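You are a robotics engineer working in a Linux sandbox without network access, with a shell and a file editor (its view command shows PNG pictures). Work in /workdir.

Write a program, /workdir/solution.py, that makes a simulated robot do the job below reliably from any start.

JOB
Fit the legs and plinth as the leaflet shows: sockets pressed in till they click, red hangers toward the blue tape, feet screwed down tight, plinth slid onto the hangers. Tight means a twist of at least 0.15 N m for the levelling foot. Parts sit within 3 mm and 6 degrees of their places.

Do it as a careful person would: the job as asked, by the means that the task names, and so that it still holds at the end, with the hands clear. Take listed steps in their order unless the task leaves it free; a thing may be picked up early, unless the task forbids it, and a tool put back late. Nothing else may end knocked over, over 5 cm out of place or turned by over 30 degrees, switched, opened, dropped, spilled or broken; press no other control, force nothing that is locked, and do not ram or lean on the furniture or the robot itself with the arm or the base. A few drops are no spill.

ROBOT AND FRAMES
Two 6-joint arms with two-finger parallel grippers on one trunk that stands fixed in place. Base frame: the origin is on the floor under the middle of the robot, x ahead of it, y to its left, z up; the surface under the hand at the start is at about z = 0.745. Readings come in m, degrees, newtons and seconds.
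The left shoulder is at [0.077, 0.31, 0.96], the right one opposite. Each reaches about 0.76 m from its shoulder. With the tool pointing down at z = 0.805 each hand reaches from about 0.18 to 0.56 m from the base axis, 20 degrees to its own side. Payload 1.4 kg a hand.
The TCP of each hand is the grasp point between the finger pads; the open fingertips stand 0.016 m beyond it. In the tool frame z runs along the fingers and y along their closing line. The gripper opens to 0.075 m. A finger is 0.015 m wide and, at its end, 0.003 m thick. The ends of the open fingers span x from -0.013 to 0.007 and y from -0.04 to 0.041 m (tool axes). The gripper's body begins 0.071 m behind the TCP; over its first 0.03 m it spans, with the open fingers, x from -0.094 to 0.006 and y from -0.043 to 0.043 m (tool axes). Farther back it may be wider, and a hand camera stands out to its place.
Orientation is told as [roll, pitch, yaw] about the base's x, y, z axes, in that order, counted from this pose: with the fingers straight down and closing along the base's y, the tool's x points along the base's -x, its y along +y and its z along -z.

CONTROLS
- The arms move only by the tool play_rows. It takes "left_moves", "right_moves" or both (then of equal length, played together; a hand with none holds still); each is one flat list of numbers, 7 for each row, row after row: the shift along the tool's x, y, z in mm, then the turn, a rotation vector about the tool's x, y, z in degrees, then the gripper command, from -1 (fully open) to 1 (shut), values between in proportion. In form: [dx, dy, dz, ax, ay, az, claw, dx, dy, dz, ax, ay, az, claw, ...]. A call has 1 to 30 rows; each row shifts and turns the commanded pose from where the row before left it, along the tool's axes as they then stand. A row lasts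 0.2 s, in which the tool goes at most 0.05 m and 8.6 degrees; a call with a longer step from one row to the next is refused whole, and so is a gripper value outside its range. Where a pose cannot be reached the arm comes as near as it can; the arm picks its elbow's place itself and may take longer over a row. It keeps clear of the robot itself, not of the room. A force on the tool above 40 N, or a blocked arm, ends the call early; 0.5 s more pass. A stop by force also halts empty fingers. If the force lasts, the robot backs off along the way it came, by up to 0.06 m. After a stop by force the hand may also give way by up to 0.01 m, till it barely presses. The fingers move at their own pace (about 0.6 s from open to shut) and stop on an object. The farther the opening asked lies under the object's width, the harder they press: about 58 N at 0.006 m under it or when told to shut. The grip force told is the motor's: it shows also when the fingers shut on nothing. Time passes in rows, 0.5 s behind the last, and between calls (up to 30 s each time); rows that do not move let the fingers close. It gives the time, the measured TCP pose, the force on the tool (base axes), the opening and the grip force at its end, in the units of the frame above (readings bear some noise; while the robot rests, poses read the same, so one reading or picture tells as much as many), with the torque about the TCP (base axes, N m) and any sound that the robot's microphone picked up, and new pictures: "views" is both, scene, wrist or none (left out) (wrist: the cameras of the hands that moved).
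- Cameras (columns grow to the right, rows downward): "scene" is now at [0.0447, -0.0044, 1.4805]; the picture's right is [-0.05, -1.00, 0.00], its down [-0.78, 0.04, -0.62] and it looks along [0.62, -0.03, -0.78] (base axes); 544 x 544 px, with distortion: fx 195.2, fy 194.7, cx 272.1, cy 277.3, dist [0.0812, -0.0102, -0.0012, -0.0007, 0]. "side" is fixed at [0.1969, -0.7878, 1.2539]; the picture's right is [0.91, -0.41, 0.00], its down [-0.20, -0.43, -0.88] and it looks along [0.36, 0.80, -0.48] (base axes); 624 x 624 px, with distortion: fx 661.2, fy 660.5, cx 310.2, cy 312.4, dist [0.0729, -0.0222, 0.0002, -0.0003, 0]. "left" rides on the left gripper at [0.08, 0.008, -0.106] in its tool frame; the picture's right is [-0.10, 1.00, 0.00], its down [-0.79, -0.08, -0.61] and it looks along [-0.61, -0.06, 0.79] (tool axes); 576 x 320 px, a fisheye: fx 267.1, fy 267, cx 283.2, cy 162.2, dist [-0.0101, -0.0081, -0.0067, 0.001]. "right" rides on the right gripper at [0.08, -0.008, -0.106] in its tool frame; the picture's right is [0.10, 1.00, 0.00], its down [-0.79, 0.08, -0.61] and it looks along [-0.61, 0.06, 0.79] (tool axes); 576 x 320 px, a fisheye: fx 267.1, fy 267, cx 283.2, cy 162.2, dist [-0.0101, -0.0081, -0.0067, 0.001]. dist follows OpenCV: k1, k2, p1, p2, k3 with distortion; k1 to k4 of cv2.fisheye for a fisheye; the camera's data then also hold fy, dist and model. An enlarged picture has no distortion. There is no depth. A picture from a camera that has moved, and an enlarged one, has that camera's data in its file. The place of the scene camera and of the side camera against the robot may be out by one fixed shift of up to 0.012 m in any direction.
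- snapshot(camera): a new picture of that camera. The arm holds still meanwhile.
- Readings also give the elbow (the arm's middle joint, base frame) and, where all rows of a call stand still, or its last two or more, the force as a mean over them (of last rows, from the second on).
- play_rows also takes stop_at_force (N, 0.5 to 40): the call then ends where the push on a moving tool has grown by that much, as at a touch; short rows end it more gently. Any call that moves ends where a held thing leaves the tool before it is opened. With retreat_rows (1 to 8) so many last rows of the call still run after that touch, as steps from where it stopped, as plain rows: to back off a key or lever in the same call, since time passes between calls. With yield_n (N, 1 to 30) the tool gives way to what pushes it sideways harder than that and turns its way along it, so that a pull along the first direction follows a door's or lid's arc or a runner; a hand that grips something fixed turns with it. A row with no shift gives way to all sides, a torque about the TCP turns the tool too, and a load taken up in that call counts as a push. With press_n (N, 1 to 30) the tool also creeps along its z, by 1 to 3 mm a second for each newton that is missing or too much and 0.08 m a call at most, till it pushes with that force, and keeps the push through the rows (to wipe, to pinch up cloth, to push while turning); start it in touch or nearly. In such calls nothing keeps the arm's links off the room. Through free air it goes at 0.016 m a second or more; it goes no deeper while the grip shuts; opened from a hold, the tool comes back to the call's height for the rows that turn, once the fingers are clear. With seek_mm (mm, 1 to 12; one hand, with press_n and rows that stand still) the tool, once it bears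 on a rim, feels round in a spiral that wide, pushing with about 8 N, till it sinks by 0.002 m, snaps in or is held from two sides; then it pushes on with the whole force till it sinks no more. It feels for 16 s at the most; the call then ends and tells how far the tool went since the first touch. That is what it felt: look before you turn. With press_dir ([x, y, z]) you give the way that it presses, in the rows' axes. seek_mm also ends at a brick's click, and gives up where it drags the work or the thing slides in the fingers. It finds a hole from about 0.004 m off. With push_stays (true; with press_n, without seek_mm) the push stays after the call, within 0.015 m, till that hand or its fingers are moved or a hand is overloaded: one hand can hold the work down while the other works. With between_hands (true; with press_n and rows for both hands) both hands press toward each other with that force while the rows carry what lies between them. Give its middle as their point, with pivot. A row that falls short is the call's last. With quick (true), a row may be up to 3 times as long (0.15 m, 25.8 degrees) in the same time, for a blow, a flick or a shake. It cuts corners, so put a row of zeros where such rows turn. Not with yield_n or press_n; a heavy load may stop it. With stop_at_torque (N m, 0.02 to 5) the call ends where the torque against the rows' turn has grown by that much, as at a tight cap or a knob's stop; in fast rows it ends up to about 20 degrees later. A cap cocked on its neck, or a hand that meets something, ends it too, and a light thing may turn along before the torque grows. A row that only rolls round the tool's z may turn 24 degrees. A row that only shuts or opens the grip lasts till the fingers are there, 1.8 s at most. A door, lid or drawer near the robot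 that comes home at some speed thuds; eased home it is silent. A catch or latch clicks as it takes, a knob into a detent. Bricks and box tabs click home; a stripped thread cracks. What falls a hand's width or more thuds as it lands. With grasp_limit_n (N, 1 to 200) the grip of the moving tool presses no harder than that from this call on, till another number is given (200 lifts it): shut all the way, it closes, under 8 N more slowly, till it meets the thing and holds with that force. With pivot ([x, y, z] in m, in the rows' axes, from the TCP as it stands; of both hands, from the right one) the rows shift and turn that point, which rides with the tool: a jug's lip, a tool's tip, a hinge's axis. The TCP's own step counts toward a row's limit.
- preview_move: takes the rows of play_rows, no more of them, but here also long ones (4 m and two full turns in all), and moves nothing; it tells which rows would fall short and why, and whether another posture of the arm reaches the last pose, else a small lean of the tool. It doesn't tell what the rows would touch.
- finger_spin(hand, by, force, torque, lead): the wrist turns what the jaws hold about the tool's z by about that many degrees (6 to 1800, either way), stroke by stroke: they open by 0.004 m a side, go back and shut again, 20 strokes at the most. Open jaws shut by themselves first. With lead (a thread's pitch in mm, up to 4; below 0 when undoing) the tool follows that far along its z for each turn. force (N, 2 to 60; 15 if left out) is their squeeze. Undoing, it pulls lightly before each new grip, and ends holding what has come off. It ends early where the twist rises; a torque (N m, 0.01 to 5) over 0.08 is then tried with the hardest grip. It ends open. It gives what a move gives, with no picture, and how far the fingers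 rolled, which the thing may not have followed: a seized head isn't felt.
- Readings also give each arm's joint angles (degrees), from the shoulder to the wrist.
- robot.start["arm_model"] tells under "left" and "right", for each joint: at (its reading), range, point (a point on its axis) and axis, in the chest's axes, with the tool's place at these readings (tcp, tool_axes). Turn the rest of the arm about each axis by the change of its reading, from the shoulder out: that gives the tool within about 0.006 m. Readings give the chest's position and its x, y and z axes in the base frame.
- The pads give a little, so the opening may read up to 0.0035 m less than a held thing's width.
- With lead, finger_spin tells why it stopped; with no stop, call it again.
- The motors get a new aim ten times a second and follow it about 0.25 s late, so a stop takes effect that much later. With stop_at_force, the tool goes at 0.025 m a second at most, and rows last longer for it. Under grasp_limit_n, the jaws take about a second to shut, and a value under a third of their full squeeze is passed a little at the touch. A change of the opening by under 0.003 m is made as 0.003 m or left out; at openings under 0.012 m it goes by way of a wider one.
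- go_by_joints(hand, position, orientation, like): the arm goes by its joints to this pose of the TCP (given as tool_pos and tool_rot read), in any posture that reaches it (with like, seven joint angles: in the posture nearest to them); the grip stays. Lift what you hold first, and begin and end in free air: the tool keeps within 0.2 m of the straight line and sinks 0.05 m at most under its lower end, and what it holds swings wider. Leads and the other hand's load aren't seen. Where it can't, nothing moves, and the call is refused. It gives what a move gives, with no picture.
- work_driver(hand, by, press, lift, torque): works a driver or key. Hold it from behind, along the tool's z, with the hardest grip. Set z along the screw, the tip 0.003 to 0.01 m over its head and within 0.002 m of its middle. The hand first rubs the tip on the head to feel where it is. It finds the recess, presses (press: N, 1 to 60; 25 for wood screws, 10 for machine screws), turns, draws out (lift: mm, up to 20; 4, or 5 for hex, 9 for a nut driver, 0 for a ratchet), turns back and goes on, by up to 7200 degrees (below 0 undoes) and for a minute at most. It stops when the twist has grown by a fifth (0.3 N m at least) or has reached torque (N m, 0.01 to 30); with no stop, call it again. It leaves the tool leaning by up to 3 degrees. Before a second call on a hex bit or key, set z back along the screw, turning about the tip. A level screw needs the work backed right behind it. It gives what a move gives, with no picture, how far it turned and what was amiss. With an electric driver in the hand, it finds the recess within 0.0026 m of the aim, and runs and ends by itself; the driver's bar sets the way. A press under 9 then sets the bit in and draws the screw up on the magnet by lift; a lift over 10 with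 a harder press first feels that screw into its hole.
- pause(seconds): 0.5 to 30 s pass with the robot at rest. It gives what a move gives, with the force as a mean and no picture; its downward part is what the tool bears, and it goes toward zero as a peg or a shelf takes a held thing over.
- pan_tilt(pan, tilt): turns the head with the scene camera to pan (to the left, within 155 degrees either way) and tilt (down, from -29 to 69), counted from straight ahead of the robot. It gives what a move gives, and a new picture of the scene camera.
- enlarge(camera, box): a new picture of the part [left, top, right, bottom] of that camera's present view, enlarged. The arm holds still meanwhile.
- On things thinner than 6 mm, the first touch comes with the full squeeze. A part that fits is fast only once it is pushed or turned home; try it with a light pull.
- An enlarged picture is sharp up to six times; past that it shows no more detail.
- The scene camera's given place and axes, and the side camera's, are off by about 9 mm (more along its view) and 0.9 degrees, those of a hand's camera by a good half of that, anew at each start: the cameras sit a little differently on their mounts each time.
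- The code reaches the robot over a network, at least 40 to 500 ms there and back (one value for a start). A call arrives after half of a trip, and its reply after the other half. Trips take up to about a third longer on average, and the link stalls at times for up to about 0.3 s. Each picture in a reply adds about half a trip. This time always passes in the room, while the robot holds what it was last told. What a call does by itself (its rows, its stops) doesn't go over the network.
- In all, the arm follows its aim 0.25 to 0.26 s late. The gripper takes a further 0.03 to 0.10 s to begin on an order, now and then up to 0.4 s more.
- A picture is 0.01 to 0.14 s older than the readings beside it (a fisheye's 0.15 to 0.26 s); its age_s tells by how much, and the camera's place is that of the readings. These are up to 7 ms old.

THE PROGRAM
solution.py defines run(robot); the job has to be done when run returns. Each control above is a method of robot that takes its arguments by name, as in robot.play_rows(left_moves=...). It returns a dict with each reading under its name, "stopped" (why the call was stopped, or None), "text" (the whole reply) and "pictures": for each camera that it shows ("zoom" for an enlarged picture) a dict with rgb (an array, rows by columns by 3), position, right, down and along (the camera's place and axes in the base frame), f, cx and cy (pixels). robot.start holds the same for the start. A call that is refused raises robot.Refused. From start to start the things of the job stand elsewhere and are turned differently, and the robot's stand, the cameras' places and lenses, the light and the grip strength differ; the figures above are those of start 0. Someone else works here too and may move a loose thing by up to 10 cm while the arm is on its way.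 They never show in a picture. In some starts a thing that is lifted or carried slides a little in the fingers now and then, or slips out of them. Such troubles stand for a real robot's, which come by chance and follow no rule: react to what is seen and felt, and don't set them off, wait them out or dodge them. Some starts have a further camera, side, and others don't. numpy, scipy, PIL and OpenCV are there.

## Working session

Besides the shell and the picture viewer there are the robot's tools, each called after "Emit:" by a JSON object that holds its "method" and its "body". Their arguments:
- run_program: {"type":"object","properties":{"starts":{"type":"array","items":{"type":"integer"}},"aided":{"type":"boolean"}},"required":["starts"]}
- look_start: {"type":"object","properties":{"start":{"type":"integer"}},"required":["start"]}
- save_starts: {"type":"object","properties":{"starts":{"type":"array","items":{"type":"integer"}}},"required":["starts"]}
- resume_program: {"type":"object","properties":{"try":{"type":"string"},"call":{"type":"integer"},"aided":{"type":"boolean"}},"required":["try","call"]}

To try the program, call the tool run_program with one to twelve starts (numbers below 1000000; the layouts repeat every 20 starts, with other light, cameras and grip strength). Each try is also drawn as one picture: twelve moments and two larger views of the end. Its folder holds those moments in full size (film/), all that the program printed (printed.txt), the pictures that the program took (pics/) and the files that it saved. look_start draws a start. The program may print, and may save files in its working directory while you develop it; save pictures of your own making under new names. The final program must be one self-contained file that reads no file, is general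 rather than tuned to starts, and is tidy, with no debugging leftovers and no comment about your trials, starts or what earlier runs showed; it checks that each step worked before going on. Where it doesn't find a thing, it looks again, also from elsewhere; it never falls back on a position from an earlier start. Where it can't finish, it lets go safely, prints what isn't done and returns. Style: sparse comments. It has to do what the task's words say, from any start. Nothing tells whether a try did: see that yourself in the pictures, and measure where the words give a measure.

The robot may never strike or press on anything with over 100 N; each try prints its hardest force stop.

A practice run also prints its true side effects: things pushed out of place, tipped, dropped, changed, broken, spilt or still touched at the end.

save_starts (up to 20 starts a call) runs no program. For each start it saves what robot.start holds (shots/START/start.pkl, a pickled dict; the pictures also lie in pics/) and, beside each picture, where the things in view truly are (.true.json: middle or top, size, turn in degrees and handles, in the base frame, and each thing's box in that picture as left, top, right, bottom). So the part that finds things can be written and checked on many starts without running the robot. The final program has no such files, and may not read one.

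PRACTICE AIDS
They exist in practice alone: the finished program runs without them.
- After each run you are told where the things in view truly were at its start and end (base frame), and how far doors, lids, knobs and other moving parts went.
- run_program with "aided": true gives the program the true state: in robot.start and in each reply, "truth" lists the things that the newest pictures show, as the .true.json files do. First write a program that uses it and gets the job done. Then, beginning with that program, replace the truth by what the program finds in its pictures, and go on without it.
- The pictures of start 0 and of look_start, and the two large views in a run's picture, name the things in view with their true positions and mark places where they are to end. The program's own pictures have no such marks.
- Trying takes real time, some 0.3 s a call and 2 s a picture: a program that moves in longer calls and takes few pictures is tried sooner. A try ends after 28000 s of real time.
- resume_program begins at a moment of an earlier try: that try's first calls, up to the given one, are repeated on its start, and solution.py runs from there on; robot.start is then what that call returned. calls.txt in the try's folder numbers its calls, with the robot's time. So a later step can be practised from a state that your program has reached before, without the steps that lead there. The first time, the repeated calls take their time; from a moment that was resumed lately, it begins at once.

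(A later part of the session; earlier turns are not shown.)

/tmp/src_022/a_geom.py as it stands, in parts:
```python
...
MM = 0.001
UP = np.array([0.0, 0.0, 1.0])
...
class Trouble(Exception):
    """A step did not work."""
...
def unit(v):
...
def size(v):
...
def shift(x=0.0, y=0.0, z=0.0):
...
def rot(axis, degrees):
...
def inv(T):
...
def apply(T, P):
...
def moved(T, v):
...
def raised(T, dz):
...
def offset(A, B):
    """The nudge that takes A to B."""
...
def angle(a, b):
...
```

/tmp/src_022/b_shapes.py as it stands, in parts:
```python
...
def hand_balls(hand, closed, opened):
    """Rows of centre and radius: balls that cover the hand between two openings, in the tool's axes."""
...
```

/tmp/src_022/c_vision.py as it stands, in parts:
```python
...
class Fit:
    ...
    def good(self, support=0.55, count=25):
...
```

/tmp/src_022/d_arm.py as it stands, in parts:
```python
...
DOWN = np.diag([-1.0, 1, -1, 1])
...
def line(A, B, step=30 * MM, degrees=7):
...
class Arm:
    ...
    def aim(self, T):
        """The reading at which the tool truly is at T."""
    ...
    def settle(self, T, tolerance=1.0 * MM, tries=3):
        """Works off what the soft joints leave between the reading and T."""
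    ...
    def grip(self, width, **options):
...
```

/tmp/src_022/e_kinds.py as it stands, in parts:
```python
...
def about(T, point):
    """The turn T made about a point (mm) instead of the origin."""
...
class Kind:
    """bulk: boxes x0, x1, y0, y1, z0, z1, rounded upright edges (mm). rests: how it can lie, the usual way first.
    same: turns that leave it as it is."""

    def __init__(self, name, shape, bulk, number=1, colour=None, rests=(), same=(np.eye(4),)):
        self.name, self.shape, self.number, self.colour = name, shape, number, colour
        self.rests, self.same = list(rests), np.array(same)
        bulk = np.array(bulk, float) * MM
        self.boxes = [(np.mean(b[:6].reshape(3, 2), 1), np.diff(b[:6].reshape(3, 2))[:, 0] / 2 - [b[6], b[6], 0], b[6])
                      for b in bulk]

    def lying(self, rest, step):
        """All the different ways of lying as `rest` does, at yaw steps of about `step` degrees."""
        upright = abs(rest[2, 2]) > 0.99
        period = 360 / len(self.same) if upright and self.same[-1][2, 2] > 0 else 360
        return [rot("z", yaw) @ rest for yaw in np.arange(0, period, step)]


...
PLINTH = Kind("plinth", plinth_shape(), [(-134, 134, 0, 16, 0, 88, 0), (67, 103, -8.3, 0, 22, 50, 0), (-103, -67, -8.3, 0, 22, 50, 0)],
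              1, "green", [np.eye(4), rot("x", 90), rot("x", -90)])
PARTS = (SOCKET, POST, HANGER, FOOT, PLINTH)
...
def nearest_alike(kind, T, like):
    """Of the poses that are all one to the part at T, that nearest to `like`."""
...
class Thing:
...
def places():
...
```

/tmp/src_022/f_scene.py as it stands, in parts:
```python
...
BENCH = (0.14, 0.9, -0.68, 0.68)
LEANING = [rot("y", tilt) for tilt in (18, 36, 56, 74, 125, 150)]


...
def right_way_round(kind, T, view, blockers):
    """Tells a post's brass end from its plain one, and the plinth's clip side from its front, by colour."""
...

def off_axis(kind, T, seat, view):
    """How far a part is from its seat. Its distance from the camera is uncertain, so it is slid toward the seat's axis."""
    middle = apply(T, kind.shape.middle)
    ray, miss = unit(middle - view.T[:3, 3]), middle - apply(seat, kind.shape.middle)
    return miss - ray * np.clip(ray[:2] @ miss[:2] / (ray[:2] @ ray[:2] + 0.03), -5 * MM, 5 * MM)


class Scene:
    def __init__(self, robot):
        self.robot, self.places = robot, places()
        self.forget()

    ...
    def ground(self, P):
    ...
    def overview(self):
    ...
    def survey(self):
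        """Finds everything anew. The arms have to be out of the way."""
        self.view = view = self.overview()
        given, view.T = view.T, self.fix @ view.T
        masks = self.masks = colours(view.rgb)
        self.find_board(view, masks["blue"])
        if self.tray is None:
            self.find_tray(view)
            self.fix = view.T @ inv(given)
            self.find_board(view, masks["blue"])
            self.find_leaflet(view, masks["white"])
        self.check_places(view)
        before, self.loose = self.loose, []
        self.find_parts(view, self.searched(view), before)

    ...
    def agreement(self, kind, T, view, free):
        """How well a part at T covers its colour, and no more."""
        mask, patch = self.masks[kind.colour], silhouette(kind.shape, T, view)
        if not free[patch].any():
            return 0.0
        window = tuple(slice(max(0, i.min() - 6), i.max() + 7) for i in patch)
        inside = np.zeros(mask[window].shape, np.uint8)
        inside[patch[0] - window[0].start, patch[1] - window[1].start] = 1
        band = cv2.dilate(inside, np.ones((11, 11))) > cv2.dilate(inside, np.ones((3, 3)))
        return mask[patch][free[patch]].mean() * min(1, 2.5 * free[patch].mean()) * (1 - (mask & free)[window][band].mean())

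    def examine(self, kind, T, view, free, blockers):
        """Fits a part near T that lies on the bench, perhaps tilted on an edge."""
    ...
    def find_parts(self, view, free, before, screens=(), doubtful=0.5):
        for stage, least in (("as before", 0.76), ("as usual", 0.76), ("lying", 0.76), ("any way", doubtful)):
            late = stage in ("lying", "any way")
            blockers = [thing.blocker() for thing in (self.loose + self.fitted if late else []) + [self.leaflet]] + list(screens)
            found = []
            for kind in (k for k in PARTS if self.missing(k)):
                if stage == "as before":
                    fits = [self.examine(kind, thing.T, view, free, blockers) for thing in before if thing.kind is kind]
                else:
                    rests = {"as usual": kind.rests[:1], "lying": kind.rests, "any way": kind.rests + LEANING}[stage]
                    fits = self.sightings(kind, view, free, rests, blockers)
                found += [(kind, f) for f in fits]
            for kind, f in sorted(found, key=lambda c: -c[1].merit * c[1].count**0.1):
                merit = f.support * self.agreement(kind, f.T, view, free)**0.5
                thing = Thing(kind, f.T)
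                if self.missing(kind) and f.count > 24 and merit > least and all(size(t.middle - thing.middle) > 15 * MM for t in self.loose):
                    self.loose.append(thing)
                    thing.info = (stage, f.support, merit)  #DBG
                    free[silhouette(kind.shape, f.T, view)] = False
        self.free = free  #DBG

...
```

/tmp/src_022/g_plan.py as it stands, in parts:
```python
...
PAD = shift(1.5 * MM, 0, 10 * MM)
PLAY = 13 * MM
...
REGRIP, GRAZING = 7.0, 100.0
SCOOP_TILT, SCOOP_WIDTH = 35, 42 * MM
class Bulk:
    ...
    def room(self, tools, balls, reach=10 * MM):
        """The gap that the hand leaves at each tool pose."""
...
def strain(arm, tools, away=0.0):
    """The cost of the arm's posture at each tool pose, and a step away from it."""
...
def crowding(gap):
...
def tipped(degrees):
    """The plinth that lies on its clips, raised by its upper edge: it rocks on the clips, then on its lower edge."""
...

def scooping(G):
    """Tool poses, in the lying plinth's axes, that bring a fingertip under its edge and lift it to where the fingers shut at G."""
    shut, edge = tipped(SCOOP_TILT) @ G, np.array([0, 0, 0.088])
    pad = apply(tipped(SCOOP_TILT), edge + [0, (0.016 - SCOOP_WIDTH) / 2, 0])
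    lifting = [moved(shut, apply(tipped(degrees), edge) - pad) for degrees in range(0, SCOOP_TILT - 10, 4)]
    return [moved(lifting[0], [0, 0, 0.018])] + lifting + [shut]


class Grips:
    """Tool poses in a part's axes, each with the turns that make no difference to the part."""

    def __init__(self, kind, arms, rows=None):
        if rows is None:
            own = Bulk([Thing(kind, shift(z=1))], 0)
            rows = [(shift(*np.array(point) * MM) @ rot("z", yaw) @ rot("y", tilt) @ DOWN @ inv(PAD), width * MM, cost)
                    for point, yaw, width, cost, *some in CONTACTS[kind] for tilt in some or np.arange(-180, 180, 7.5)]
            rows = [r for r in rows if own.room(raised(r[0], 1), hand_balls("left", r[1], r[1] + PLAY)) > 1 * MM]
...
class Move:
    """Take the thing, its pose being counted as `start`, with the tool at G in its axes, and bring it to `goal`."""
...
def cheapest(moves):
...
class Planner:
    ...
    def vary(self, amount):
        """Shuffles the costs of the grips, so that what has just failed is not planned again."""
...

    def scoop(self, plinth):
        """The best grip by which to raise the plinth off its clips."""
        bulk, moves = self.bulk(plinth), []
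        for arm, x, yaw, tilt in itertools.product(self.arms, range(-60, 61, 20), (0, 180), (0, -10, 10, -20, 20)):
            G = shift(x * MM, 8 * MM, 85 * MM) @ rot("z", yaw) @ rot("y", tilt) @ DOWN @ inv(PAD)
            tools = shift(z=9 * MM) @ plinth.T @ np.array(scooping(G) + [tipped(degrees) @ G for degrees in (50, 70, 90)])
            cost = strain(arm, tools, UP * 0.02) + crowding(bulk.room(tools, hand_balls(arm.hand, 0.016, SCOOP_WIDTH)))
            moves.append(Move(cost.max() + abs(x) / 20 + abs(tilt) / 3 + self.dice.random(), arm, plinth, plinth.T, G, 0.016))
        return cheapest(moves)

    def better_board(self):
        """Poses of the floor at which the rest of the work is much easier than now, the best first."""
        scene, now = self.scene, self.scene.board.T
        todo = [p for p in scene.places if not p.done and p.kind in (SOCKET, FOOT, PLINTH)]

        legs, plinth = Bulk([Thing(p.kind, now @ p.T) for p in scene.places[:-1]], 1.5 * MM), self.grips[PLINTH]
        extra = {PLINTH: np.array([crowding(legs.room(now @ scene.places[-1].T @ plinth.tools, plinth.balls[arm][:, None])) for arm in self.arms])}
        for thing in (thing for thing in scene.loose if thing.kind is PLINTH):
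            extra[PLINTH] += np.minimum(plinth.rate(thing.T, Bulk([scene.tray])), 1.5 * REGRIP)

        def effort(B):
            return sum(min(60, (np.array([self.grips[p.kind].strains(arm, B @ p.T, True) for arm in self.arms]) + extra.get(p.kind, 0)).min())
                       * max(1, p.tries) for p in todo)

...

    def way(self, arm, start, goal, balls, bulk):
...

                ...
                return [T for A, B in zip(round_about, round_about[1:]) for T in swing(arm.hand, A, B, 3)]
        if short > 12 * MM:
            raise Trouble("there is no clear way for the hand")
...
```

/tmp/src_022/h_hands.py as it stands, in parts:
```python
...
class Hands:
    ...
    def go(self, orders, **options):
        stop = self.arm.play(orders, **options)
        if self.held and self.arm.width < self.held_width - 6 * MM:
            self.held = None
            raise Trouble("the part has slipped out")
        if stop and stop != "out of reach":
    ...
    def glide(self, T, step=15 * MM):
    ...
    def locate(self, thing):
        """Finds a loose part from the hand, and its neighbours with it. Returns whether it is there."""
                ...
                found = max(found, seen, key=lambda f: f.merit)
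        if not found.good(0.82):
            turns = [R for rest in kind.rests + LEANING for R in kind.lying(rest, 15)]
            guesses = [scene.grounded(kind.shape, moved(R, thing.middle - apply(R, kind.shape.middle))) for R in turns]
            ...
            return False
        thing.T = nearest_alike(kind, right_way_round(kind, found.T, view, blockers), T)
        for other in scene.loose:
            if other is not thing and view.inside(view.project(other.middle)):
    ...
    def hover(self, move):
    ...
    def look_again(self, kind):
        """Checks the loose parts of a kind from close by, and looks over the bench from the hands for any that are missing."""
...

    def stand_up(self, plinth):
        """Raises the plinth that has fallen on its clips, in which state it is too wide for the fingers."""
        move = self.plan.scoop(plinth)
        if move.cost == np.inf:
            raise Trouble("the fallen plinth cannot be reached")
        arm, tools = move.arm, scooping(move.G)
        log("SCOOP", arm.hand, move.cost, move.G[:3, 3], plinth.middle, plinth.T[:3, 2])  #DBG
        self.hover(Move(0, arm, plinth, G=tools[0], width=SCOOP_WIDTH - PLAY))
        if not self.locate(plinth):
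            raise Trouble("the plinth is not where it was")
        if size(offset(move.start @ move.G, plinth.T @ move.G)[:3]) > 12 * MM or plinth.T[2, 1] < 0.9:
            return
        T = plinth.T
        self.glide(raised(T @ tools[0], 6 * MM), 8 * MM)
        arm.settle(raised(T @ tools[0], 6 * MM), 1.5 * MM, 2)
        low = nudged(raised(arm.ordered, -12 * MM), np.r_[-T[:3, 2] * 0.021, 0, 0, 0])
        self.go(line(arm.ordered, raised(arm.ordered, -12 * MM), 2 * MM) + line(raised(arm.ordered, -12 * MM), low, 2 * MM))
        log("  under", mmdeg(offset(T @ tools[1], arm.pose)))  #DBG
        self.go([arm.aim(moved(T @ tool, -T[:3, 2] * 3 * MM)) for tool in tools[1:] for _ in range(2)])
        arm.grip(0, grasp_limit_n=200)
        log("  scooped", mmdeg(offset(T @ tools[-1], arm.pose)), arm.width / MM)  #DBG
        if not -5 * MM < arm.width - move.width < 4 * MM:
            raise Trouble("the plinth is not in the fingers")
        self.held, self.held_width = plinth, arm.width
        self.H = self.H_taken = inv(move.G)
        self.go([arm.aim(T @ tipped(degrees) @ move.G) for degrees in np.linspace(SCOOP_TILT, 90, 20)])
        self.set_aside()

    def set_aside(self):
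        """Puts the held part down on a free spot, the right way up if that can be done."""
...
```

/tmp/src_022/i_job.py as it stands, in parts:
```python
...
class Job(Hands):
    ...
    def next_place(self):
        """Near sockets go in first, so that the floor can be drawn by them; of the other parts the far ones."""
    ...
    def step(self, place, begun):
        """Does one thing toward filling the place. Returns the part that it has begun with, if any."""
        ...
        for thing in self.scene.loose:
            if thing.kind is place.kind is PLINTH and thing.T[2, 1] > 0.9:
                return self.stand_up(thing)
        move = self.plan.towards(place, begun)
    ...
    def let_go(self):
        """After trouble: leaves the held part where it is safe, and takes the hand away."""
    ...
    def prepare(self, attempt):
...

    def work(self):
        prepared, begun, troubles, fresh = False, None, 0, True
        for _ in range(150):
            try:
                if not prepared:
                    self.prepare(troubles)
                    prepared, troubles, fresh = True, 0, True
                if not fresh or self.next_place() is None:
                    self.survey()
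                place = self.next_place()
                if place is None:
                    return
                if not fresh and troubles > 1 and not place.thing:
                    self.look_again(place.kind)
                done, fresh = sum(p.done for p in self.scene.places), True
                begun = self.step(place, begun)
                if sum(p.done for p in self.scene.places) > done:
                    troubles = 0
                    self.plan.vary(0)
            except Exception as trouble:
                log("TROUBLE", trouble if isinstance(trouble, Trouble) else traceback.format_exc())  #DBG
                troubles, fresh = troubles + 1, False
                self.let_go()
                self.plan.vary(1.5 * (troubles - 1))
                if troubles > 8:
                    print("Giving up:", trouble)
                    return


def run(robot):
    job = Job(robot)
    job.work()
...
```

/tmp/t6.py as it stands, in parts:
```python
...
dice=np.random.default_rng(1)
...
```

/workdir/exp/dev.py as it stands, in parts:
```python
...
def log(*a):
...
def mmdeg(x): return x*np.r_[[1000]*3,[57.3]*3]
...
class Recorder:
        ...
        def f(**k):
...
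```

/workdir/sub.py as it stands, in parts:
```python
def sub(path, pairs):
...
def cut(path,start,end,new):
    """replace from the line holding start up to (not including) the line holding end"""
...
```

```bash
cd /workdir; cp -r src /tmp/src_023; cat > /tmp/p1.py <<'EOF'
from sub import *
sub('src/e_kinds.py',[
('''    """bulk: boxes x0, x1, y0, y1, z0, z1, rounded upright edges (mm). rests: how it can lie, the usual way first.
    same: turns that leave it as it is."""
''','''    """bulk: boxes x0, x1, y0, y1, z0, z1, rounded upright edges (mm). rests: how it can lie, the usual way first.
    same: turns that leave it as it is."""
'''),
])
sub('src/f_scene.py',[
('''LEANING = [rot("y", tilt) for tilt in (18, 36, 56, 74, 125, 150)]
''','''LEANING = {kind: [rot("y", tilt) for tilt in (18, 36, 56, 74, 125, 150)] for kind in PARTS}
LEANING[PLINTH] = [rot("x", tilt) for tilt in (-65, -35, 35, 65)]
'''),
('''"any way": kind.rests + LEANING}[stage]''','''"any way": kind.rests + LEANING[kind]}[stage]'''),
('''        self.robot, self.places = robot, places()
''','''        self.robot, self.places, self.lengthwise = robot, places(), np.zeros(3)
'''),
('''        self.view = view = self.overview()
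''','''        self.lengthwise = next((thing.T[:3, 0] for thing in self.things if thing.kind is PLINTH), self.lengthwise)
        self.view = view = self.overview()
'''),
('''        band = cv2.dilate(inside, np.ones((11, 11))) > cv2.dilate(inside, np.ones((3, 3)))
        return mask[patch][free[patch]].mean() * min(1, 2.5 * free[patch].mean()) * (1 - (mask & free)[window][band].mean())
''','''        band = cv2.dilate(inside, np.ones((11, 11))) > cv2.dilate(inside, np.ones((3, 3)))
        spill = (mask & free)[window][band].mean() if band.any() else 1
        return mask[patch][free[patch]].mean() * min(1, 2.5 * free[patch].mean()) * (1 - spill)
'''),
('''                thing = Thing(kind, f.T)
''','''                thing = Thing(kind, f.T)
                if on_clips(thing) and f.T[:3, 0] @ self.lengthwise < 0:
                    # Its two long edges look alike, but in falling over it keeps the way that its length points.
                    thing.T = f.T @ about(rot("y", 180), (0, 8, 44))
'''),
('''def off_axis(''','''def on_clips(thing):
    return thing.kind is PLINTH and thing.T[2, 1] > 0.85


def off_axis('''),
])
cut('src/g_plan.py','def scooping(G):','class Grips:','''def scooping(T, G):
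    """Tool poses that bring a fingertip under the edge of the plinth at T and lift it to where the fingers shut at G,
    and those that then stand it up."""
    tilt, edge = max(0, 90 - angle(T[:3, 2], UP)), np.array([0, 0, 0.088])
    flat, shut = T @ inv(tipped(tilt)), tipped(SCOOP_TILT) @ G
    pad = apply(tipped(SCOOP_TILT), edge + [0, (0.016 - SCOOP_WIDTH) / 2, 0])
    lifting = [moved(shut, apply(tipped(degrees), edge) - pad) for degrees in np.arange(tilt, max(25, tilt + 1), 4)]
    raising = [tipped(degrees) @ G for degrees in np.linspace(SCOOP_TILT, 90, 20)]
    return flat @ np.array([moved(lifting[0], [0, 0, 0.018])] + lifting + [shut]), flat @ np.array(raising)


''')
cut('src/g_plan.py','    def scoop(self, plinth):','    def better_board','''    def scoop(self, plinth):
        """The best grip by which to raise the plinth off its clips."""
        bulk, T, moves = self.bulk(plinth), plinth.T, []
        for arm, x, yaw, tilt in itertools.product(self.arms, np.arange(-3, 4) * 20 * MM, (0, 180), (0, -10, 10, -20, 20)):
            before = apply(T, list(itertools.product((x - 0.02, x + 0.02), [0], (0.088, 0.08, 0.1, 0.11, 0.12))))
            if self.scene.ground(before).max() < before[0, 2] - 5 * MM:
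                G = shift(x, 8 * MM, 85 * MM) @ rot("z", yaw) @ rot("y", tilt) @ DOWN @ inv(PAD)
                tools = shift(z=9 * MM) @ np.concatenate(scooping(T, G))
                cost = strain(arm, tools, UP * 0.02) + crowding(bulk.room(tools, hand_balls(arm.hand, 0.016, SCOOP_WIDTH)))
                moves.append(Move(cost.max() + abs(x) / 0.02 + abs(tilt) / 3 + self.dice.random(), arm, plinth, T, G, 0.016))
        return cheapest(moves)

''')
sub('src/g_plan.py',[("if short > 12 * MM:","if short > 9 * MM:")])
cut('src/h_hands.py','    def stand_up(self, plinth):','    def set_aside','''    def stand_up(self, plinth):
        """Raises the plinth that has fallen on its clips, in which state it is too wide for the fingers."""
        move = self.plan.scoop(plinth)
        if move.cost >= GRAZING:
            raise Trouble("the fallen plinth cannot be reached")
        arm = move.arm
        log("SCOOP", arm.hand, move.cost, move.G[:3, 3], plinth.middle, plinth.T[:3, 2])  #DBG
        self.hover(Move(0, arm, plinth, G=inv(plinth.T) @ scooping(plinth.T, move.G)[0][0], width=SCOOP_WIDTH - PLAY))
        if not self.locate(plinth):
            raise Trouble("the plinth is not where it was")
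        if size(offset(move.start @ move.G, plinth.T @ move.G)[:3]) > 12 * MM or not on_clips(plinth):
            return
        (lifting, raising), inward = scooping(plinth.T, move.G), -unit(plinth.T[:3, 2] * [1, 1, 0])
        self.glide(raised(lifting[0], 6 * MM), 8 * MM)
        arm.settle(raised(lifting[0], 6 * MM), 1.5 * MM, 2)
        low = raised(arm.ordered, -12 * MM)
        self.go(line(arm.ordered, low, 2 * MM) + line(low, moved(low, inward * 21 * MM), 2 * MM))
        log("  under", mmdeg(offset(lifting[1], arm.pose)))  #DBG
        self.go([arm.aim(moved(tool, inward * 3 * MM)) for tool in lifting[1:] for _ in range(2)])
        arm.grip(0, grasp_limit_n=200)
        log("  scooped", mmdeg(offset(lifting[-1], arm.pose)), arm.width / MM)  #DBG
        if not -5 * MM < arm.width - move.width < 4 * MM:
            raise Trouble("the plinth is not in the fingers")
        self.held, self.held_width = plinth, arm.width
        self.H = self.H_taken = inv(move.G)
        self.go([arm.aim(tool) for tool in raising])
        self.set_aside()

''')
sub('src/h_hands.py',[
('''        if self.held and self.arm.width < self.held_width - 6 * MM:
            self.held = None
''','''        if self.held and self.arm.width < self.held_width - 6 * MM:
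            self.held.T, self.held = self.arm.pose @ self.H, None
'''),
('''        if not found.good(0.82):
            turns = [R for rest in kind.rests + LEANING for''','''        if not found.good(0.82) and kind is not PLINTH:
            turns = [R for rest in kind.rests + LEANING[kind] for'''),
('''        thing.T = nearest_alike(kind, right_way_round(kind, found.T, view, blockers), T)
''','''        flat = kind is PLINTH and abs(T[2, 1]) > 0.5
        thing.T = found.T if flat else nearest_alike(kind, right_way_round(kind, found.T, view, blockers), T)
'''),
])
sub('src/i_job.py',[
('''            if thing.kind is place.kind is PLINTH and thing.T[2, 1] > 0.9:
''','''            if place.kind is PLINTH and on_clips(thing):
'''),
])
cut('src/i_job.py','    def work(self):','def run(robot)','''    def work(self):
        prepared, begun, troubles, trouble = False, None, 0, None
        for _ in range(150):
            try:
                if trouble:
                    self.let_go()
                    self.plan.vary(1.5 * (troubles - 1))
                if troubles > 8:
                    break
                if not prepared:
                    self.prepare(troubles)
                    prepared, troubles, trouble = True, 0, None
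                if trouble or self.next_place() is None:
                    self.survey()
                place = self.next_place()
                if place is None:
                    return
                if trouble and troubles > 1 and not place.thing:
                    self.look_again(place.kind)
                done, trouble = sum(p.done for p in self.scene.places), None
                begun = self.step(place, begun)
                if sum(p.done for p in self.scene.places) > done:
                    troubles = 0
                    self.plan.vary(0)
            except Exception as error:
                log("TROUBLE", error if isinstance(error, Trouble) else traceback.format_exc())  #DBG
                troubles, trouble = troubles + 1, error
        print("Giving up:", trouble or "no headway")


''')
EOF
python3 /tmp/p1.py && ./build.sh exp/dev.py exp/e12.py && grep -n "class Trouble" -A3 src/*.py; grep -n "LEANING" src/*.py; cat exp/dev.py; cat /tmp/t6.py
```

```text
src/a_geom.py:16:class Trouble(Exception):
src/a_geom.py-17-    """A step did not work."""
src/a_geom.py-18-
src/a_geom.py-19-
src/f_scene.py:6:LEANING = {kind: [rot("y", tilt) for tilt in (18, 36, 56, 74, 125, 150)] for kind in PARTS}
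src/f_scene.py:7:LEANING[PLINTH] = [rot("x", tilt) for tilt in (-65, -35, 35, 65)]
src/f_scene.py:355:                    rests = {"as usual": kind.rests[:1], "lying": kind.rests, "any way": kind.rests + LEANING[kind]}[stage]
src/h_hands.py:131:            turns = [R for rest in kind.rests + LEANING[kind] for R in kind.lying(rest, 15)]


import pickle, traceback, time
np.set_printoptions(precision=2, suppress=True, linewidth=250)
LOG=open('log.txt','w');DBG=[0];CUR={}
def log(*a):
    r=CUR.get('r');print(f"[{len(r.rec)-1} {r.clock:.0f}]" if r else '',*[np.round(x,3 if np.abs(x).max()<1.001 and np.ndim(x) else 2) if isinstance(x,(np.ndarray,float)) else x for x in a],file=LOG,flush=True)
def mmdeg(x): return x*np.r_[[1000]*3,[57.3]*3]
def _draw(name,view,items,blockers=()):
    im=(255*(view.rgb/255.)**.6).astype(np.uint8)[:,:,::-1].copy()
    for sh,T in items:
        P,u,n=seen_edges(sh,T,view,blockers)
        for q in u: cv2.circle(im,(int(round(q[0]*8)),int(round(q[1]*8))),8,(0,255,0),-1,cv2.LINE_AA,3)
    DBG[0]+=1;cv2.putText(im,f'{DBG[0]} {name}',(4,22),0,.7,(255,255,0),2)
    cv2.imwrite(f'dbg_{DBG[0]:03d}_{name.replace(" ","_")}.jpg',im,[1,85]);return DBG[0]
def dbg(name,view,shape,T,found,blockers=()):
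    log(f'    #{_draw(name,view,[(shape,found.T)],blockers)}',name,f'{found.support:.2f}/{found.count}',np.round(mmdeg(offset(T,found.T)),1))
def dbg_scene(s):
    log(f'    #{_draw("scene",s.view,[(t.kind.shape,t.T) for t in s.things])} SURVEY board',s.board.T[:2,3],yaw_of(s.board.T),s.board_fit.support,'missing',[s.missing(k) for k in PARTS],[(t.kind.name,t.info[0],round(float(t.info[2]),2)) for t in s.loose if t.info[2]<.76])
def dbg_more(s): log('    MORE missing',[s.missing(k) for k in PARTS],[(t.kind.name,t.info) for t in s.loose[-2:] if hasattr(t,'info')])
class Recorder:
    def __init__(s, robot):
        s._r, s.start, s.Refused, s.rec, s.clock = robot, robot.start, robot.Refused, [], 0
        s._keep('start', {}, robot.start)
    def _keep(s, name, k, r):
        s.clock=r.get('clock',s.clock)
        s.rec.append(dict(call=name, args=k, **{a: (v if a != 'pictures' else {c: {x: y for x, y in p.items() if x != 'rgb'} for c, p in v.items()}) for a, v in r.items()}))
        if r.get('heard') or r.get('stopped'): log('      !',name,r.get('heard'),r.get('stopped'))
        if 'out of reach' in r.get('text',''): log('      !',[l[:170] for l in r['text'].split('\n') if 'out of reach' in l])
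        if s.clock>LIMIT: raise SystemExit('time')
    def __getattr__(s, name):
        def f(**k):
            r = getattr(s._r, name)(**k); s._keep(name, k, r)
            return r
        return f
    def save(s): pickle.dump(s.rec, open('rec.pkl', 'wb'))
LIMIT=1700
_run=run
def run(robot):
    r=CUR['r']=Recorder(robot);t0=time.time()
    try: _run(r)
    except BaseException: log(traceback.format_exc())
    finally: log('END real',time.time()-t0,'cpu',time.process_time());r.save()
STATES={}
def state_of(job):
    s=job.scene
    return dict(arms=[(a.errors,a.mount,a.ordered,a.claw,{k:(v if k!='rgb' else np.zeros(v.shape,np.uint8)[:,:,:0]) for k,v in a.lens.items()}) for a in job.arms],arm=job.arms.index(job.arm) if job.arm else None,
      fix=s.fix,board=s.board.T,tray=s.tray.T,leaflet=s.leaflet.T,loose=[(t.kind.name,t.T) for t in s.loose],places=[(bool(p.thing),p.at,p.done) for p in s.places])
_step=Job.step
def _logged_step(job,place,begun):
    n=len(CUR['r'].rec)-1;STATES[n]=state_of(job);pickle.dump(STATES,open('states.pkl','wb'))
    log('STEP',place.kind.name,job.scene.places.index(place))
    return _step(job,place,begun)
Job.step=_logged_step
exec(open('/workdir/st.py').read())
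dice=np.random.default_rng(1)
for run in sys.argv[1:]:
  for side in (1,-1):
    out=[]
    for trial in range(10):
      job=load(run);s=job.scene;place=s.places[-1];t=[t for t in s.loose if t.kind is PLINTH][0]
      # fallen over from where it stands, or from a spot on the way
      if trial<2: U=level(t.T)@rot('z',180*trial)
      else:
        sp=job.plan.spots(PLINTH,PLINTH.lying(np.eye(4),30),job.plan.bulk(t));U=sp[dice.integers(len(sp))][0]
      T=s.grounded(PLINTH.shape,U@shift(y=0 if side>0 else .016)@rot('x',90*side)@shift(y=0 if side>0 else -.016));t.T=T
      if job.plan.bulk(t).gap(apply(T,PLINTH.shape.points),over=.757)<-.002: out.append('-');continue
      if side>0: m=job.plan.scoop(t);out.append(f'{m.arm.hand[0]}{m.cost:.0f}');continue
      seq=''
      for i in range(4):
        m=job.plan.towards(place,t)
        if m.cost==np.inf: seq+='X';break
        seq+=f'{m.arm.hand[0]}{m.cost:.0f}';m.thing.T=m.goal
        if m.last: break
      out.append(seq)
    print(run,'clips down' if side>0 else 'clips up',out,flush=True)
```

```bash
cd /workdir; cat src/a_geom.py src/b_shapes.py src/c_vision.py
```

```text
"""Fits sockets, posts, hangers, feet and the plinth to an upturned unit floor."""
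import itertools
import math

import cv2
import numpy as np
from scipy.optimize import least_squares
from scipy.spatial import ConvexHull
from scipy.spatial.transform import Rotation

MM = 0.001
UP = np.array([0.0, 0.0, 1.0])
TABLE_Z, TRAY_Z, BOARD_Z = 0.745, 0.754, 0.774


class Trouble(Exception):
    """A step did not work."""


# ---------------------------------------------------------------- poses

def unit(v):
    v = np.asarray(v, float)
    return v / np.maximum(np.linalg.norm(v, axis=-1, keepdims=True), 1e-12)


def size(v):
    return float(np.linalg.norm(v))


def turn(vector):
    return cv2.Rodrigues(np.asarray(vector, float))[0]


def turn_of(R):
    return Rotation.from_matrix(R[:3, :3]).as_rotvec()


def pose(R=None, p=(0, 0, 0)):
    T = np.eye(4)
    if R is not None:
        T[:3, :3] = R[:3, :3]
    T[:3, 3] = p
    return T


def shift(x=0.0, y=0.0, z=0.0):
    return pose(None, (x, y, z))


def rot(axis, degrees):
    c, s = math.cos(math.radians(degrees)), math.sin(math.radians(degrees))
    i, j = {"x": (1, 2), "y": (2, 0), "z": (0, 1)}[axis]
    T = np.eye(4)
    T[i, i], T[i, j], T[j, i], T[j, j] = c, -s, s, c
    return T


def inv(T):
    return pose(T[:3, :3].T, -T[:3, :3].T @ T[:3, 3])


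def apply(T, P):
    return np.asarray(P, float) @ T[:3, :3].T + T[:3, 3]


def moved(T, v):
    return pose(T, T[:3, 3] + v)


def raised(T, dz):
    return moved(T, UP * dz)


def nudged(T, x):
    """T shifted by x[:3] and turned about its own origin by x[3:], in the outer axes."""
    return pose(turn(x[3:]) @ T[:3, :3], T[:3, 3] + x[:3])


def offset(A, B):
    """The nudge that takes A to B."""
    return np.r_[B[:3, 3] - A[:3, 3], turn_of(B[:3, :3] @ A[:3, :3].T)]


def angle(a, b):
    return math.degrees(math.acos(np.clip(unit(a) @ unit(b), -1, 1)))


def yaw_of(T):
    return math.degrees(math.atan2(T[1, 0] - T[0, 1], T[0, 0] + T[1, 1]))


def wrap(degrees, period=360):
    return (degrees + period / 2) % period - period / 2


def level(T):
    return pose(rot("z", yaw_of(T)), T[:3, 3])


# ---------------------------------------------------------------- shapes (given in mm)

def rect(x0, x1, y0, y1):
    return np.array([[x0, y0], [x1, y0], [x1, y1], [x0, y1]], float)


def square(side):
    return rect(-side / 2, side / 2, -side / 2, side / 2)


def circle(radius, x=0.0, y=0.0, n=32):
    a = np.arange(n) * 2 * math.pi / n
    return np.c_[x + radius * np.cos(a), y + radius * np.sin(a)]


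class Shape:
    """Edge samples to look for in pictures, and convex solids that hide them."""

    def __init__(self, step):
        self.step, self.rows, self.solids, self.boxes = step, [], [], []

    def edge(self, a, b, n1, n2, bevel=0.0, smooth=False):
        a, b = np.array(a, float), np.array(b, float)
        n = max(1, round(size(b - a) / self.step))
        for t in (np.arange(n) + 0.5) / n:
            self.rows.append(np.r_[(a + t * (b - a)) * MM, unit(b - a), n1, n2, bevel * MM, smooth])

    def outline(self, poly, z, up=None, bevel=0.0):
        """The rim of a prism's end face, or with no `up` a line drawn on a top face."""
        for a, b in zip(poly, np.roll(poly, -1, 0)):
            side = unit([b[1] - a[1], a[0] - b[0], 0])
            self.edge([*a, z], [*b, z], UP * (up or 1), side if up else UP, bevel)

    def prism(self, poly, z0, z1, bevel=0.0, ends=(True, True)):
        """Counter-clockwise for an outer wall, clockwise for a hole."""
        for wanted, z, up in zip(ends, (z0, z1), (-1, 1)):
            if wanted:
                self.outline(poly, z, up, bevel)
        for a, b, c in zip(np.roll(poly, 1, 0), poly, np.roll(poly, -1, 0)):
            n1, n2 = unit([b[1] - a[1], a[0] - b[0], 0]), unit([c[1] - b[1], b[0] - c[0], 0])
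            smooth, convex = n1 @ n2 > 0.7, np.cross(n1, n2)[2] > 0
            self.edge([*b, z0 + bevel], [*b, z1 - bevel], n1, n2, bevel * (convex and not smooth), smooth)

    def solid(self, poly, z0, z1):
        side = unit((np.roll(poly, -1, 0) - poly) @ [[0, -1], [1, 0]])
        planes = np.c_[side, np.zeros(len(poly)), (side * poly).sum(1) * MM]
        self.solids.append(np.r_[planes, [[0, 0, 1, z1 * MM], [0, 0, -1, -z0 * MM]]])
        self.boxes.append(np.r_[np.c_[poly, np.full(len(poly), z0)], np.c_[poly, np.full(len(poly), z1)]] * MM)

    def block(self, poly, z0, z1, bevel=0.0, ends=(True, True)):
        self.prism(poly, z0, z1, bevel, ends)
        self.solid(poly[::max(1, len(poly) // 16)], z0, z1)

    def walls(self, outer, inner, z0, z1):
        o, i = outer / 2, inner / 2
        for r in ((-o, o, i, o), (-o, o, -o, -i), (i, o, -o, o), (-o, -i, -o, o)):
            self.solid(rect(*r), z0, z1)

    def add(self, other, T):
        rows = np.array(other.rows)
        for i in (0, 3, 6, 9):
            rows[:, i:i + 3] = rows[:, i:i + 3] @ T[:3, :3].T + (T[:3, 3] if i == 0 else 0)
        self.rows += list(rows)
        for planes, corners in zip(other.solids, other.boxes):
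            normals = planes[:, :3] @ T[:3, :3].T
            self.solids.append(np.c_[normals, planes[:, 3] + normals @ T[:3, 3]])
            self.boxes.append(apply(T, corners))

    def done(self):
        rows = np.array(self.rows)
        self.points, self.tangents, self.n1, self.n2 = (rows[:, i:i + 3] for i in (0, 3, 6, 9))
        self.bevel, self.smooth = rows[:, 12:13], rows[:, 13] > 0
        if self.boxes:
            self.corners = np.concatenate(self.boxes)
            self.middle = (self.corners.min(0) + self.corners.max(0)) / 2
        return self


def socket_shape(flange=3.9, top=25.8, outer=34.5, inner=26.5, peg=4.0, bevel=1.35):
    s = Shape(2.5)
    s.block(square(50), 0, flange, bevel)
    s.prism(square(outer), flange, top, bevel, (False, True))
    s.outline(square(outer), flange)
    s.prism(square(inner)[::-1], flange, top, bevel, (False, True))
    s.walls(outer, inner, flange, top)
    for x, y in square(34):
        s.prism(circle(peg, x, y, 12), -7, 0, 0, (False, False))
        s.solid(circle(peg - 0.5, x, y, 6), -10, 0)
    return s.done()


def post_shape(ring=10.8, bore=8.25, bevel=1.7):
    s = Shape(2.5)
    s.block(square(26), 0, 78, bevel)
    s.outline(circle(ring, n=24), 78)
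    s.outline(circle(bore, n=24), 78)
    return s.done()


def hanger_shape(outer=34.9, inner=26.6, neck=4.2, back=29.5, front=32.8, wing=13.8, high=16.0, bevel=1.1):
    s, o = Shape(2.5), outer / 2
    half = [(o, -o), (o, o), (neck, o), (neck, back), (wing, back), (wing, front)]
    s.prism(np.array(half + [(-x, y) for x, y in half[::-1]]), 0, high, bevel)
    s.prism(square(inner)[::-1], 0, high, bevel)
    s.walls(outer, inner, 0, high)
    s.solid(rect(-neck, neck, o - 2, back + 2), 0, high)
    s.solid(rect(-wing, wing, back, front), 0, high)
    return s.done()


def foot_shape(radius=21.2, under=14.0, top=28.8, ring=17.0, pad=12.0, stem=7.5, bevel=2.2):
    s = Shape(2.5)
    s.block(circle(radius, n=48), under, top, bevel)
    s.outline(circle(ring), top)
    s.outline(circle(pad, n=24), top)
    s.block(circle(stem, n=16), 0, under, 0, (True, False))
    return s.done()


def plinth_shape(length=268.0, thick=16.0, high=88.0, apart=85.0, half=17.75, inner=15.25, gap=6.1, deep=8.3, slot=5.8,
                 low=22.3, top=50.0):
    s = Shape(4)
    s.block(rect(-length / 2, length / 2, 0, thick), 0, high)
    s.step = 2
    for x, side in itertools.product((apart, -apart), (1, -1)):
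        hook = np.array([(half, 0), (inner, 0), (inner, -slot), (gap, -slot), (gap, -deep), (half, -deep)])
        s.prism((hook * [side, 1] + [x, 0])[::side], low, top)
        s.solid(rect(*sorted((x + side * gap, x + side * half)), -deep, -slot), low, top)
        s.solid(rect(*sorted((x + side * inner, x + side * half)), -deep, 2), low, top)
    return s.done()


def finger_shape(width):
    """The outline of both fingers as the hand's own camera sees it, in the tool's axes."""
    s, ahead = Shape(1.5), np.array([1.0, 0, 0])
    back = [(7, 3.05, 14.5), (7.1, 7.55, -11.1), (7.3, 23.65, -50)]
    pad = [(7, 0, 16), (-3.85, 0, 16), (-17.6, 0, 0), (-29.7, 0, -19.8)]
    for side, outline in itertools.product((1, -1), (back, pad)):
        corners = [(x, side * (width / MM / 2 + y), z) for x, y, z in outline]
        for a, b in zip(corners, corners[1:]):
            s.edge(a, b, ahead, ahead)
    return s.done()


def hull(points):
    planes = np.unique(ConvexHull(np.array(points) * MM).equations.round(6), axis=0)
    return planes * [1, 1, 1, -1]


# Slices through a finger: z, how far it reaches toward -x, and its thickness.
FINGER = [(16, -4, 3), (0, -18, 5.5), (-11, -27, 7.6), (-33, -49, 17), (-50, -90, 24), (-62, -97, 24)]


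def hand_solids(width):
    half = width / MM / 2
    solids = [hull([(x, side * (half + y), z) for z, far, thick in piece for x in (7.2, far) for y in (0, thick)])
              for side in (1, -1) for piece in (FINGER[:3], FINGER[2:4], FINGER[3:])]
    return solids + [hull(list(itertools.product((-94, 9), (-50, 50), (-54, -90))))]


def hand_balls(hand, closed, opened):
    """Rows of centre and radius: balls that cover the hand between two openings, in the tool's axes."""
    z, far, thick = np.array(FINGER[::-1]).T
    balls = []
    for height in (16, 10, 2, -8, -19, -30, -41, -51, -60):
        end, back = np.interp(height, z, far), np.interp(height, z, thick)
        for x in np.linspace(7, end, 2 + int((7 - end) / 13)):
            out = max(3, back * min(1, 1.25 - (7 - x) / (7 - end) * 0.75))
            balls += [(x, side * y, height, 0) for side in (1, -1) for y in (closed / MM / 2 + 1.5, opened / MM / 2 + out)]
    balls += [(x, y, -76, 15) for x in (-84, -58, -32, -4) for y in (-35, -12, 12, 35)]
    balls += [(-44, 0, height, 35) for height in (-105, -135)]
    balls += [(x, 0, -123, 12) for x in (0, 20, 40, 60)]
    aside = 8 if hand == "left" else -8
    balls += [(x, aside + y, height, 4) for x, height in ((71, -113), (104, -118), (89, -99), (85, -132)) for y in (-12, 12)]
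    balls += [(87, aside, -116, 15), (-84, 0, -96, 20), (-44, 0, -180, 60)]
    return np.array(balls) * MM


SEATS = np.array([[85, 51.3], [-85, 51.3], [85, -75.2], [-85, -75.2]])
HOLES = np.array([seat + corner for seat in SEATS for corner in square(34)])


def board_shape(holes=HOLES, hole=4.3, tape=109.2, bevel=0.3):
    s = Shape(6)
    s.outline(rect(-134, 134, -120, 120), 0, 1, bevel)
    s.solid(rect(-134, 134, -120, 120), -18, 0)
    s.edge([-134, tape, 0], [134, tape, 0], UP, UP)
    for x, y in holes:
        s.outline(circle(hole / math.cos(math.pi / 12), x, y, 12), 0)
    return s.done()


def tray_shape():
    s = Shape(6)
    s.block(rect(-152, 152, -417, 417), -9, 0, 0, (False, True))
    for xs, ys, dx, dy, high in (((7, 92), (212, 307), 24, 7.8, 12), ((22.5, 101), (-200, -279.5), 15.7, 15.7, 13.5),
                                 ((-27.5, 32), (-368, -397), 14.5, 6, 14)):
        for x, y in itertools.product(xs, ys):
            s.block(rect(x - dx, x + dx, y - dy, y + dy), 0, high, 0, (False, True))
    return s.done()


def leaflet_shape():
    """Its origin is the middle of its lower edge, and x runs up the sheet."""
    s = Shape(8)
    s.block(rect(0, 300, -210, 210), -4, 0, 0, (False, True))
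    return s.done()
# ---------------------------------------------------------------- fitting shapes to pictures

def camera_pose(pic):
    R = Rotation.from_matrix(np.c_[pic["right"], pic["down"], pic["along"]]).as_matrix()
    return pose(R, pic["position"])


def pixels(pic, C):
    """Where points given in the camera's axes lie in one of its plain, distorted pictures."""
    k = pic["dist"]
    if pic["model"] == "fisheye":
        r = np.maximum(np.hypot(C[:, 0], C[:, 1]), 1e-9)
        t = np.minimum(np.arctan2(r, C[:, 2]), 1.3)
        xy = C[:, :2] * (t * (1 + k[0] * t**2 + k[1] * t**4 + k[2] * t**6 + k[3] * t**8) / r)[:, None]
    else:
        xy = C[:, :2] / C[:, 2:]
        r2 = np.minimum((xy**2).sum(1, keepdims=True), 4)
        xy = xy * (1 + k[0] * r2 + k[1] * r2**2)
    return xy * [pic["f"], pic["fy"]] + [pic["cx"], pic["cy"]]


def sample(image, u):
    flat = u.reshape(len(u), -1, 2).astype(np.float32)
    out = cv2.remap(image, flat[..., 0], flat[..., 1], cv2.INTER_LINEAR, borderMode=cv2.BORDER_REPLICATE)
    return out.reshape(u.shape[:-1] + image.shape[2:])


class View:
    """An enlarged (pinhole) picture and its camera's pose."""

    def __init__(self, pic, T):
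        self.T, self.f, self.centre = T, pic["f"], np.array([pic["cx"], pic["cy"]])
        self.rgb = np.asarray(pic["rgb"], np.float32)
        self.tone = np.log(cv2.GaussianBlur(self.rgb, (0, 0), 0.9) + 30)
        self.limit = np.array(self.rgb.shape[1::-1]) - 1
        self.edges = {}

    def project(self, P):
        C = apply(inv(self.T), P)
        return C[..., :2] / np.maximum(C[..., 2:], 1e-3) * self.f + self.centre

    def rays(self, u):
        xy = (np.asarray(u, float) - self.centre) / self.f
        return np.concatenate([xy, np.ones_like(xy[..., :1])], -1) @ self.T[:3, :3].T

    def on_plane(self, u, z):
        d = self.rays(u)
        return self.T[:3, 3] + d * (z - self.T[2, 3]) / d[..., 2:]

    def inside(self, u, margin=3):
        return ((u > margin) & (u < self.limit - margin)).all(-1)

    def edge_maps(self, blur):
        """Edge strength from 0 to 1 in eight directions."""
        if blur not in self.edges:
            gx, gy = (cv2.Sobel(self.tone, -1, i, 1 - i, scale=0.125) for i in (1, 0))
            xx, xy, yy = (cv2.GaussianBlur((a * b).mean(2), (0, 0), 0.8) for a, b in ((gx, gx), (gx, gy), (gy, gy)))
            maps = []
            for a in np.arange(8) * math.pi / 8:
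                c, s = math.cos(2 * a), math.sin(2 * a)
                along = np.maximum((xx - yy) * c + 2 * xy * s - 0.6 * (xx + yy), 0) / 0.4
                maps.append(cv2.GaussianBlur(along / (xx + yy + 0.02**2), (0, 0), blur))
            self.edges[blur] = np.array(maps)
        return self.edges[blur]


def hidden(P, eye, solids, grow):
    """Which of the points P lie behind one of the convex solids."""
    out = np.zeros(len(P), bool)
    for planes in solids:
        start = P @ planes[:, :3].T - planes[:, 3] - grow
        rate = (eye - P) @ planes[:, :3].T
        t = -start / np.where(np.abs(rate) < 1e-12, 1e-12, rate)
        enter = np.where(rate < 0, t, 0).max(1)
        out |= np.maximum(enter, 0) < np.where(rate >= 0, t, 1).min(1)
    return out


def covered(P, camera, blockers):
    out = np.zeros(len(P), bool)
    for solids, T, grow in blockers:
        back = inv(T)
        out |= hidden(apply(back, P), apply(back, camera[:3, 3]), solids, grow)
    return out


def seen_edges(shape, T, view, blockers=()):
    """The visible edge samples: points (shape's axes), pixels and picture normals."""
    eye = apply(inv(T), view.T[:3, 3])
    sight = unit(eye - shape.points)
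    f1, f2 = (shape.n1 * sight).sum(1) > 0, (shape.n2 * sight).sum(1) > 0
    keep = np.where(shape.smooth, f1 ^ f2, f1 | f2)
    corner = (shape.n1 + shape.n2)[keep]
    out = unit(np.cross(shape.tangents[keep], sight[keep]))
    out *= np.sign((out * corner).sum(1, keepdims=True))
    out = np.where((f1 & f2)[keep, None], unit(corner), out)
    P, D = shape.points[keep] + shape.bevel[keep] * (out - corner), shape.tangents[keep]
    W = apply(T, P)
    u = view.project(W)
    keep = view.inside(u) & ~hidden(P, eye, shape.solids, -0.55 * MM) & ~covered(W, view.T, blockers)
    d = unit(view.project(apply(T, P[keep] + D[keep] * 1e-4)) - u[keep])
    return P[keep], u[keep], d[:, ::-1] * [1, -1]


def find_edges(view, u, normal, reach):
    """Offsets along the normals to the likeliest edges, and how clear these are."""
    s = np.arange(-reach - 1.5, reach + 1.6, 0.5)
    along = normal[:, None, None, ::-1] * [1, -1] * np.array([-1.5, 0, 1.5])[:, None]
    profile = sample(view.tone, u[:, None, None] + normal[:, None, None] * s[:, None, None] + along).mean(2)
    g = np.sqrt(((profile[:, 2:] - profile[:, :-2])**2).mean(2))
    low, mid, high = g[:, :-2], g[:, 1:-1], g[:, 2:]
    s = s[2:-2]
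    clear = mid**2 / (mid**2 + 0.015**2) * ((mid >= low) & (mid > high))
    best = (clear * mid**0.3 * np.exp(-(s / reach)**2)).argmax(1)
    low, mid, high, clear = (a[np.arange(len(u)), best] for a in (low, mid, high, clear))
    return s[best] + 0.25 * np.clip((high - low) / np.maximum(2 * mid - low - high, 1e-9), -1, 1), clear


def slide(shape, T, view, blockers, reach, blur=1.5):
    """Best shift of the shape across the picture within reach (pixels): score and pose."""
    P, u, normal = seen_edges(shape, T, view, blockers)
    if len(P) < 12:
        return 0.0, T
    pick = slice(None, None, max(1, len(P) // 150))
    maps, step = view.edge_maps(blur), max(1, int(blur))
    way = np.round(np.arctan2(normal[pick, 1], normal[pick, 0]) / math.pi * 8).astype(int) % 8
    s = np.arange(-int(reach / step), int(reach / step) + 1) * step
    x, y = (np.clip(np.round(u[pick, i, None] + s).astype(int), 0, view.limit[i]) for i in (0, 1))
    score = maps[way[:, None, None], y[:, :, None], x[:, None, :]].mean(0)
    score *= 1 - 0.15 * (s[:, None]**2 + s**2) / reach**2
    j, i = np.unravel_index(score.argmax(), score.shape)
    depth = apply(inv(view.T) @ T, P.mean(0))[2]
    return float(score[j, i]), moved(T, view.T[:3, :2] @ [s[i], s[j]] * depth / view.f)


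class Fit:
    """A fitted pose, the share of its visible edges that the pictures bear out, and their number."""

    def __init__(self, T, support=0.0, count=0):
        self.T, self.support, self.count = T, support, count
        self.merit = count * (support - 0.5)

    def good(self, support=0.55, count=25):
        return self.support >= support and self.count >= count


def spread(mm, degrees, frame=None, T=None):
    """Prior weights of a pose T from its scatter along and about the room's axes, or those of a frame."""
    weights = np.diag(1 / np.r_[np.broadcast_to(mm, 3) * MM, np.radians(np.broadcast_to(degrees, 3))]**2)
    if frame is None:
        return weights
    R, J = frame[:3, :3].T, np.zeros((6, 6))
    J[:3, :3] = J[3:, 3:] = R
    J[:3, 3:] = R @ np.cross(np.eye(3), frame[:3, 3] - T[:3, 3]).T
    return J.T @ weights @ J


def fit(shape, T, views, prior, blockers=(), anchor=None, reaches=(6, 4, 3, 2, 2)):
    """Draws the shape's edges onto those in the views; the prior ties it to the anchor pose."""
    anchor = T if anchor is None else anchor
    result = Fit(T)
    for reach in reaches:
        marks = []
        for view in views:
            P, u, normal = seen_edges(shape, T, view, blockers)
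            if len(P):
                gap, clear = find_edges(view, u, normal, reach)
                marks.append((view, P, u + normal * gap[:, None], normal, clear))
        if not marks:
            return Fit(T)
        for _ in range(3):
            H, b, hits = prior.copy(), prior @ offset(T, anchor), []
            for view, P, goal, normal, clear in marks:
                W = apply(T, P)
                C = apply(inv(view.T), W)
                miss = ((goal - view.project(W)) * normal).sum(1)
                g = np.c_[normal, -(normal * C[:, :2]).sum(1) / C[:, 2]] * view.f / C[:, 2:] @ view.T[:3, :3].T
                J = np.c_[g, np.cross(W - T[:3, 3], g)]
                w = clear / (1 + (miss / (0.35 * reach))**2)**2
                H += J.T @ (J * w[:, None])
                b += J.T @ (miss * w)
                hits.append(np.minimum(1, 1.5 * clear) * (np.abs(miss) < 1 + 0.25 * MM * view.f / C[:, 2]))
            T = nudged(T, np.linalg.solve(H, b))
        hits = np.concatenate(hits)
        result = Fit(T, float(hits.mean()), len(hits))
    return result


def search(shape, guesses, views, prior, blockers=(), reach=12 * MM, keep=3):
    """The best fit from several rough poses, each of which may be off by `reach` across the picture."""
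    view = views[0]
    scale = view.f / size(guesses[0][:3, 3] - view.T[:3, 3])
    blur = 1.5 if reach * scale < 40 else 3.0
    slid = sorted((slide(shape, T, view, blockers, reach * scale, blur) for T in guesses), key=lambda s: -s[0])
    fits = [fit(shape, T, views, prior, blockers, reaches=(9, 6, 4, 3, 2, 2)) for _, T in slid[:keep]]
    return max(fits, key=lambda f: f.merit)


def hunt(shape, T, view, prior, blockers=(), keep=5):
    """The best fit within the prior round T: rough poses are bred on ever finer edge maps, and the best few refined."""
    P, u, normal = seen_edges(shape, T, view, blockers)
    if len(P) < 12:
        return Fit(T)
    pick, dice = slice(None, None, 1 + len(P) // 130), np.random.default_rng(0)
    arms, u, normal = P[pick] @ T[:3, :3].T, u[pick], normal[pick]
    way = np.round(np.arctan2(normal[:, 1], normal[:, 0]) / math.pi * 8).astype(int) % 8

    def seen(X):
        return view.project(T[:3, 3] + X[:, None, :3] + arms @ Rotation.from_rotvec(X[:, 3:]).inv().as_matrix())

    def drawn(weights, n):
        return dice.standard_normal((n, 6)) @ np.linalg.cholesky(np.linalg.inv(weights)).T

    J = ((seen(np.eye(6) * 1e-5) - u) * normal).sum(2) / 1e-5
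    motion = J @ J.T / len(u)
    scatter = math.sqrt(np.trace(motion @ np.linalg.inv(prior)))
    X = drawn(prior, 2000)
    for blur in [b for b in (9.0, 5.0, 3.0, 1.5) if b < max(4, scatter / 2)]:
        for _ in range(3):
            x, y = np.moveaxis(np.clip(np.round(seen(X)), 0, view.limit).astype(int), 2, 0)
            score = view.edge_maps(blur)[way, y, x].mean(1) * (1 - 0.006 * ((X @ prior) * X).sum(1))
            ranked, best = X[np.argsort(-score)[:400]], []
            while len(ranked) and len(best) < 30:
                best.append(ranked[0])
                ranked = ranked[(((ranked - best[-1]) @ motion) * (ranked - best[-1])).sum(1) > (0.6 * blur)**2]
            best = np.array(best)
            X = np.r_[best, best[dice.integers(len(best), size=900)] + drawn(4 * prior + motion * 6 / blur**2, 900)]
    fits = [fit(shape, nudged(T, x), [view], prior, blockers, T, (4, 3, 2, 2)) for x in best[:keep]]
    return max(fits + [fit(shape, T, [view], prior, blockers)], key=lambda f: f.merit)


def enlarged(robot, camera, lens, T, points, least):
    """An enlarged view round the given points, from a camera at pose T."""
    u = pixels(lens, apply(inv(T), points))
    limit = np.array(lens["rgb"].shape[1::-1])
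    half = np.minimum(np.maximum(np.ptp(u, axis=0), least), limit) / 2
    middle = np.clip((u.min(0) + u.max(0)) / 2, half, limit - half)
    box = [int(b) for b in (*(middle - half), *(middle + half))]
    return View(robot.enlarge(camera=camera, box=box)["pictures"]["zoom"], T)


def around(points, margin):
    return (np.reshape(points, (-1, 1, 3)) + np.r_[np.eye(3), -np.eye(3)] * margin).reshape(-1, 3)
```

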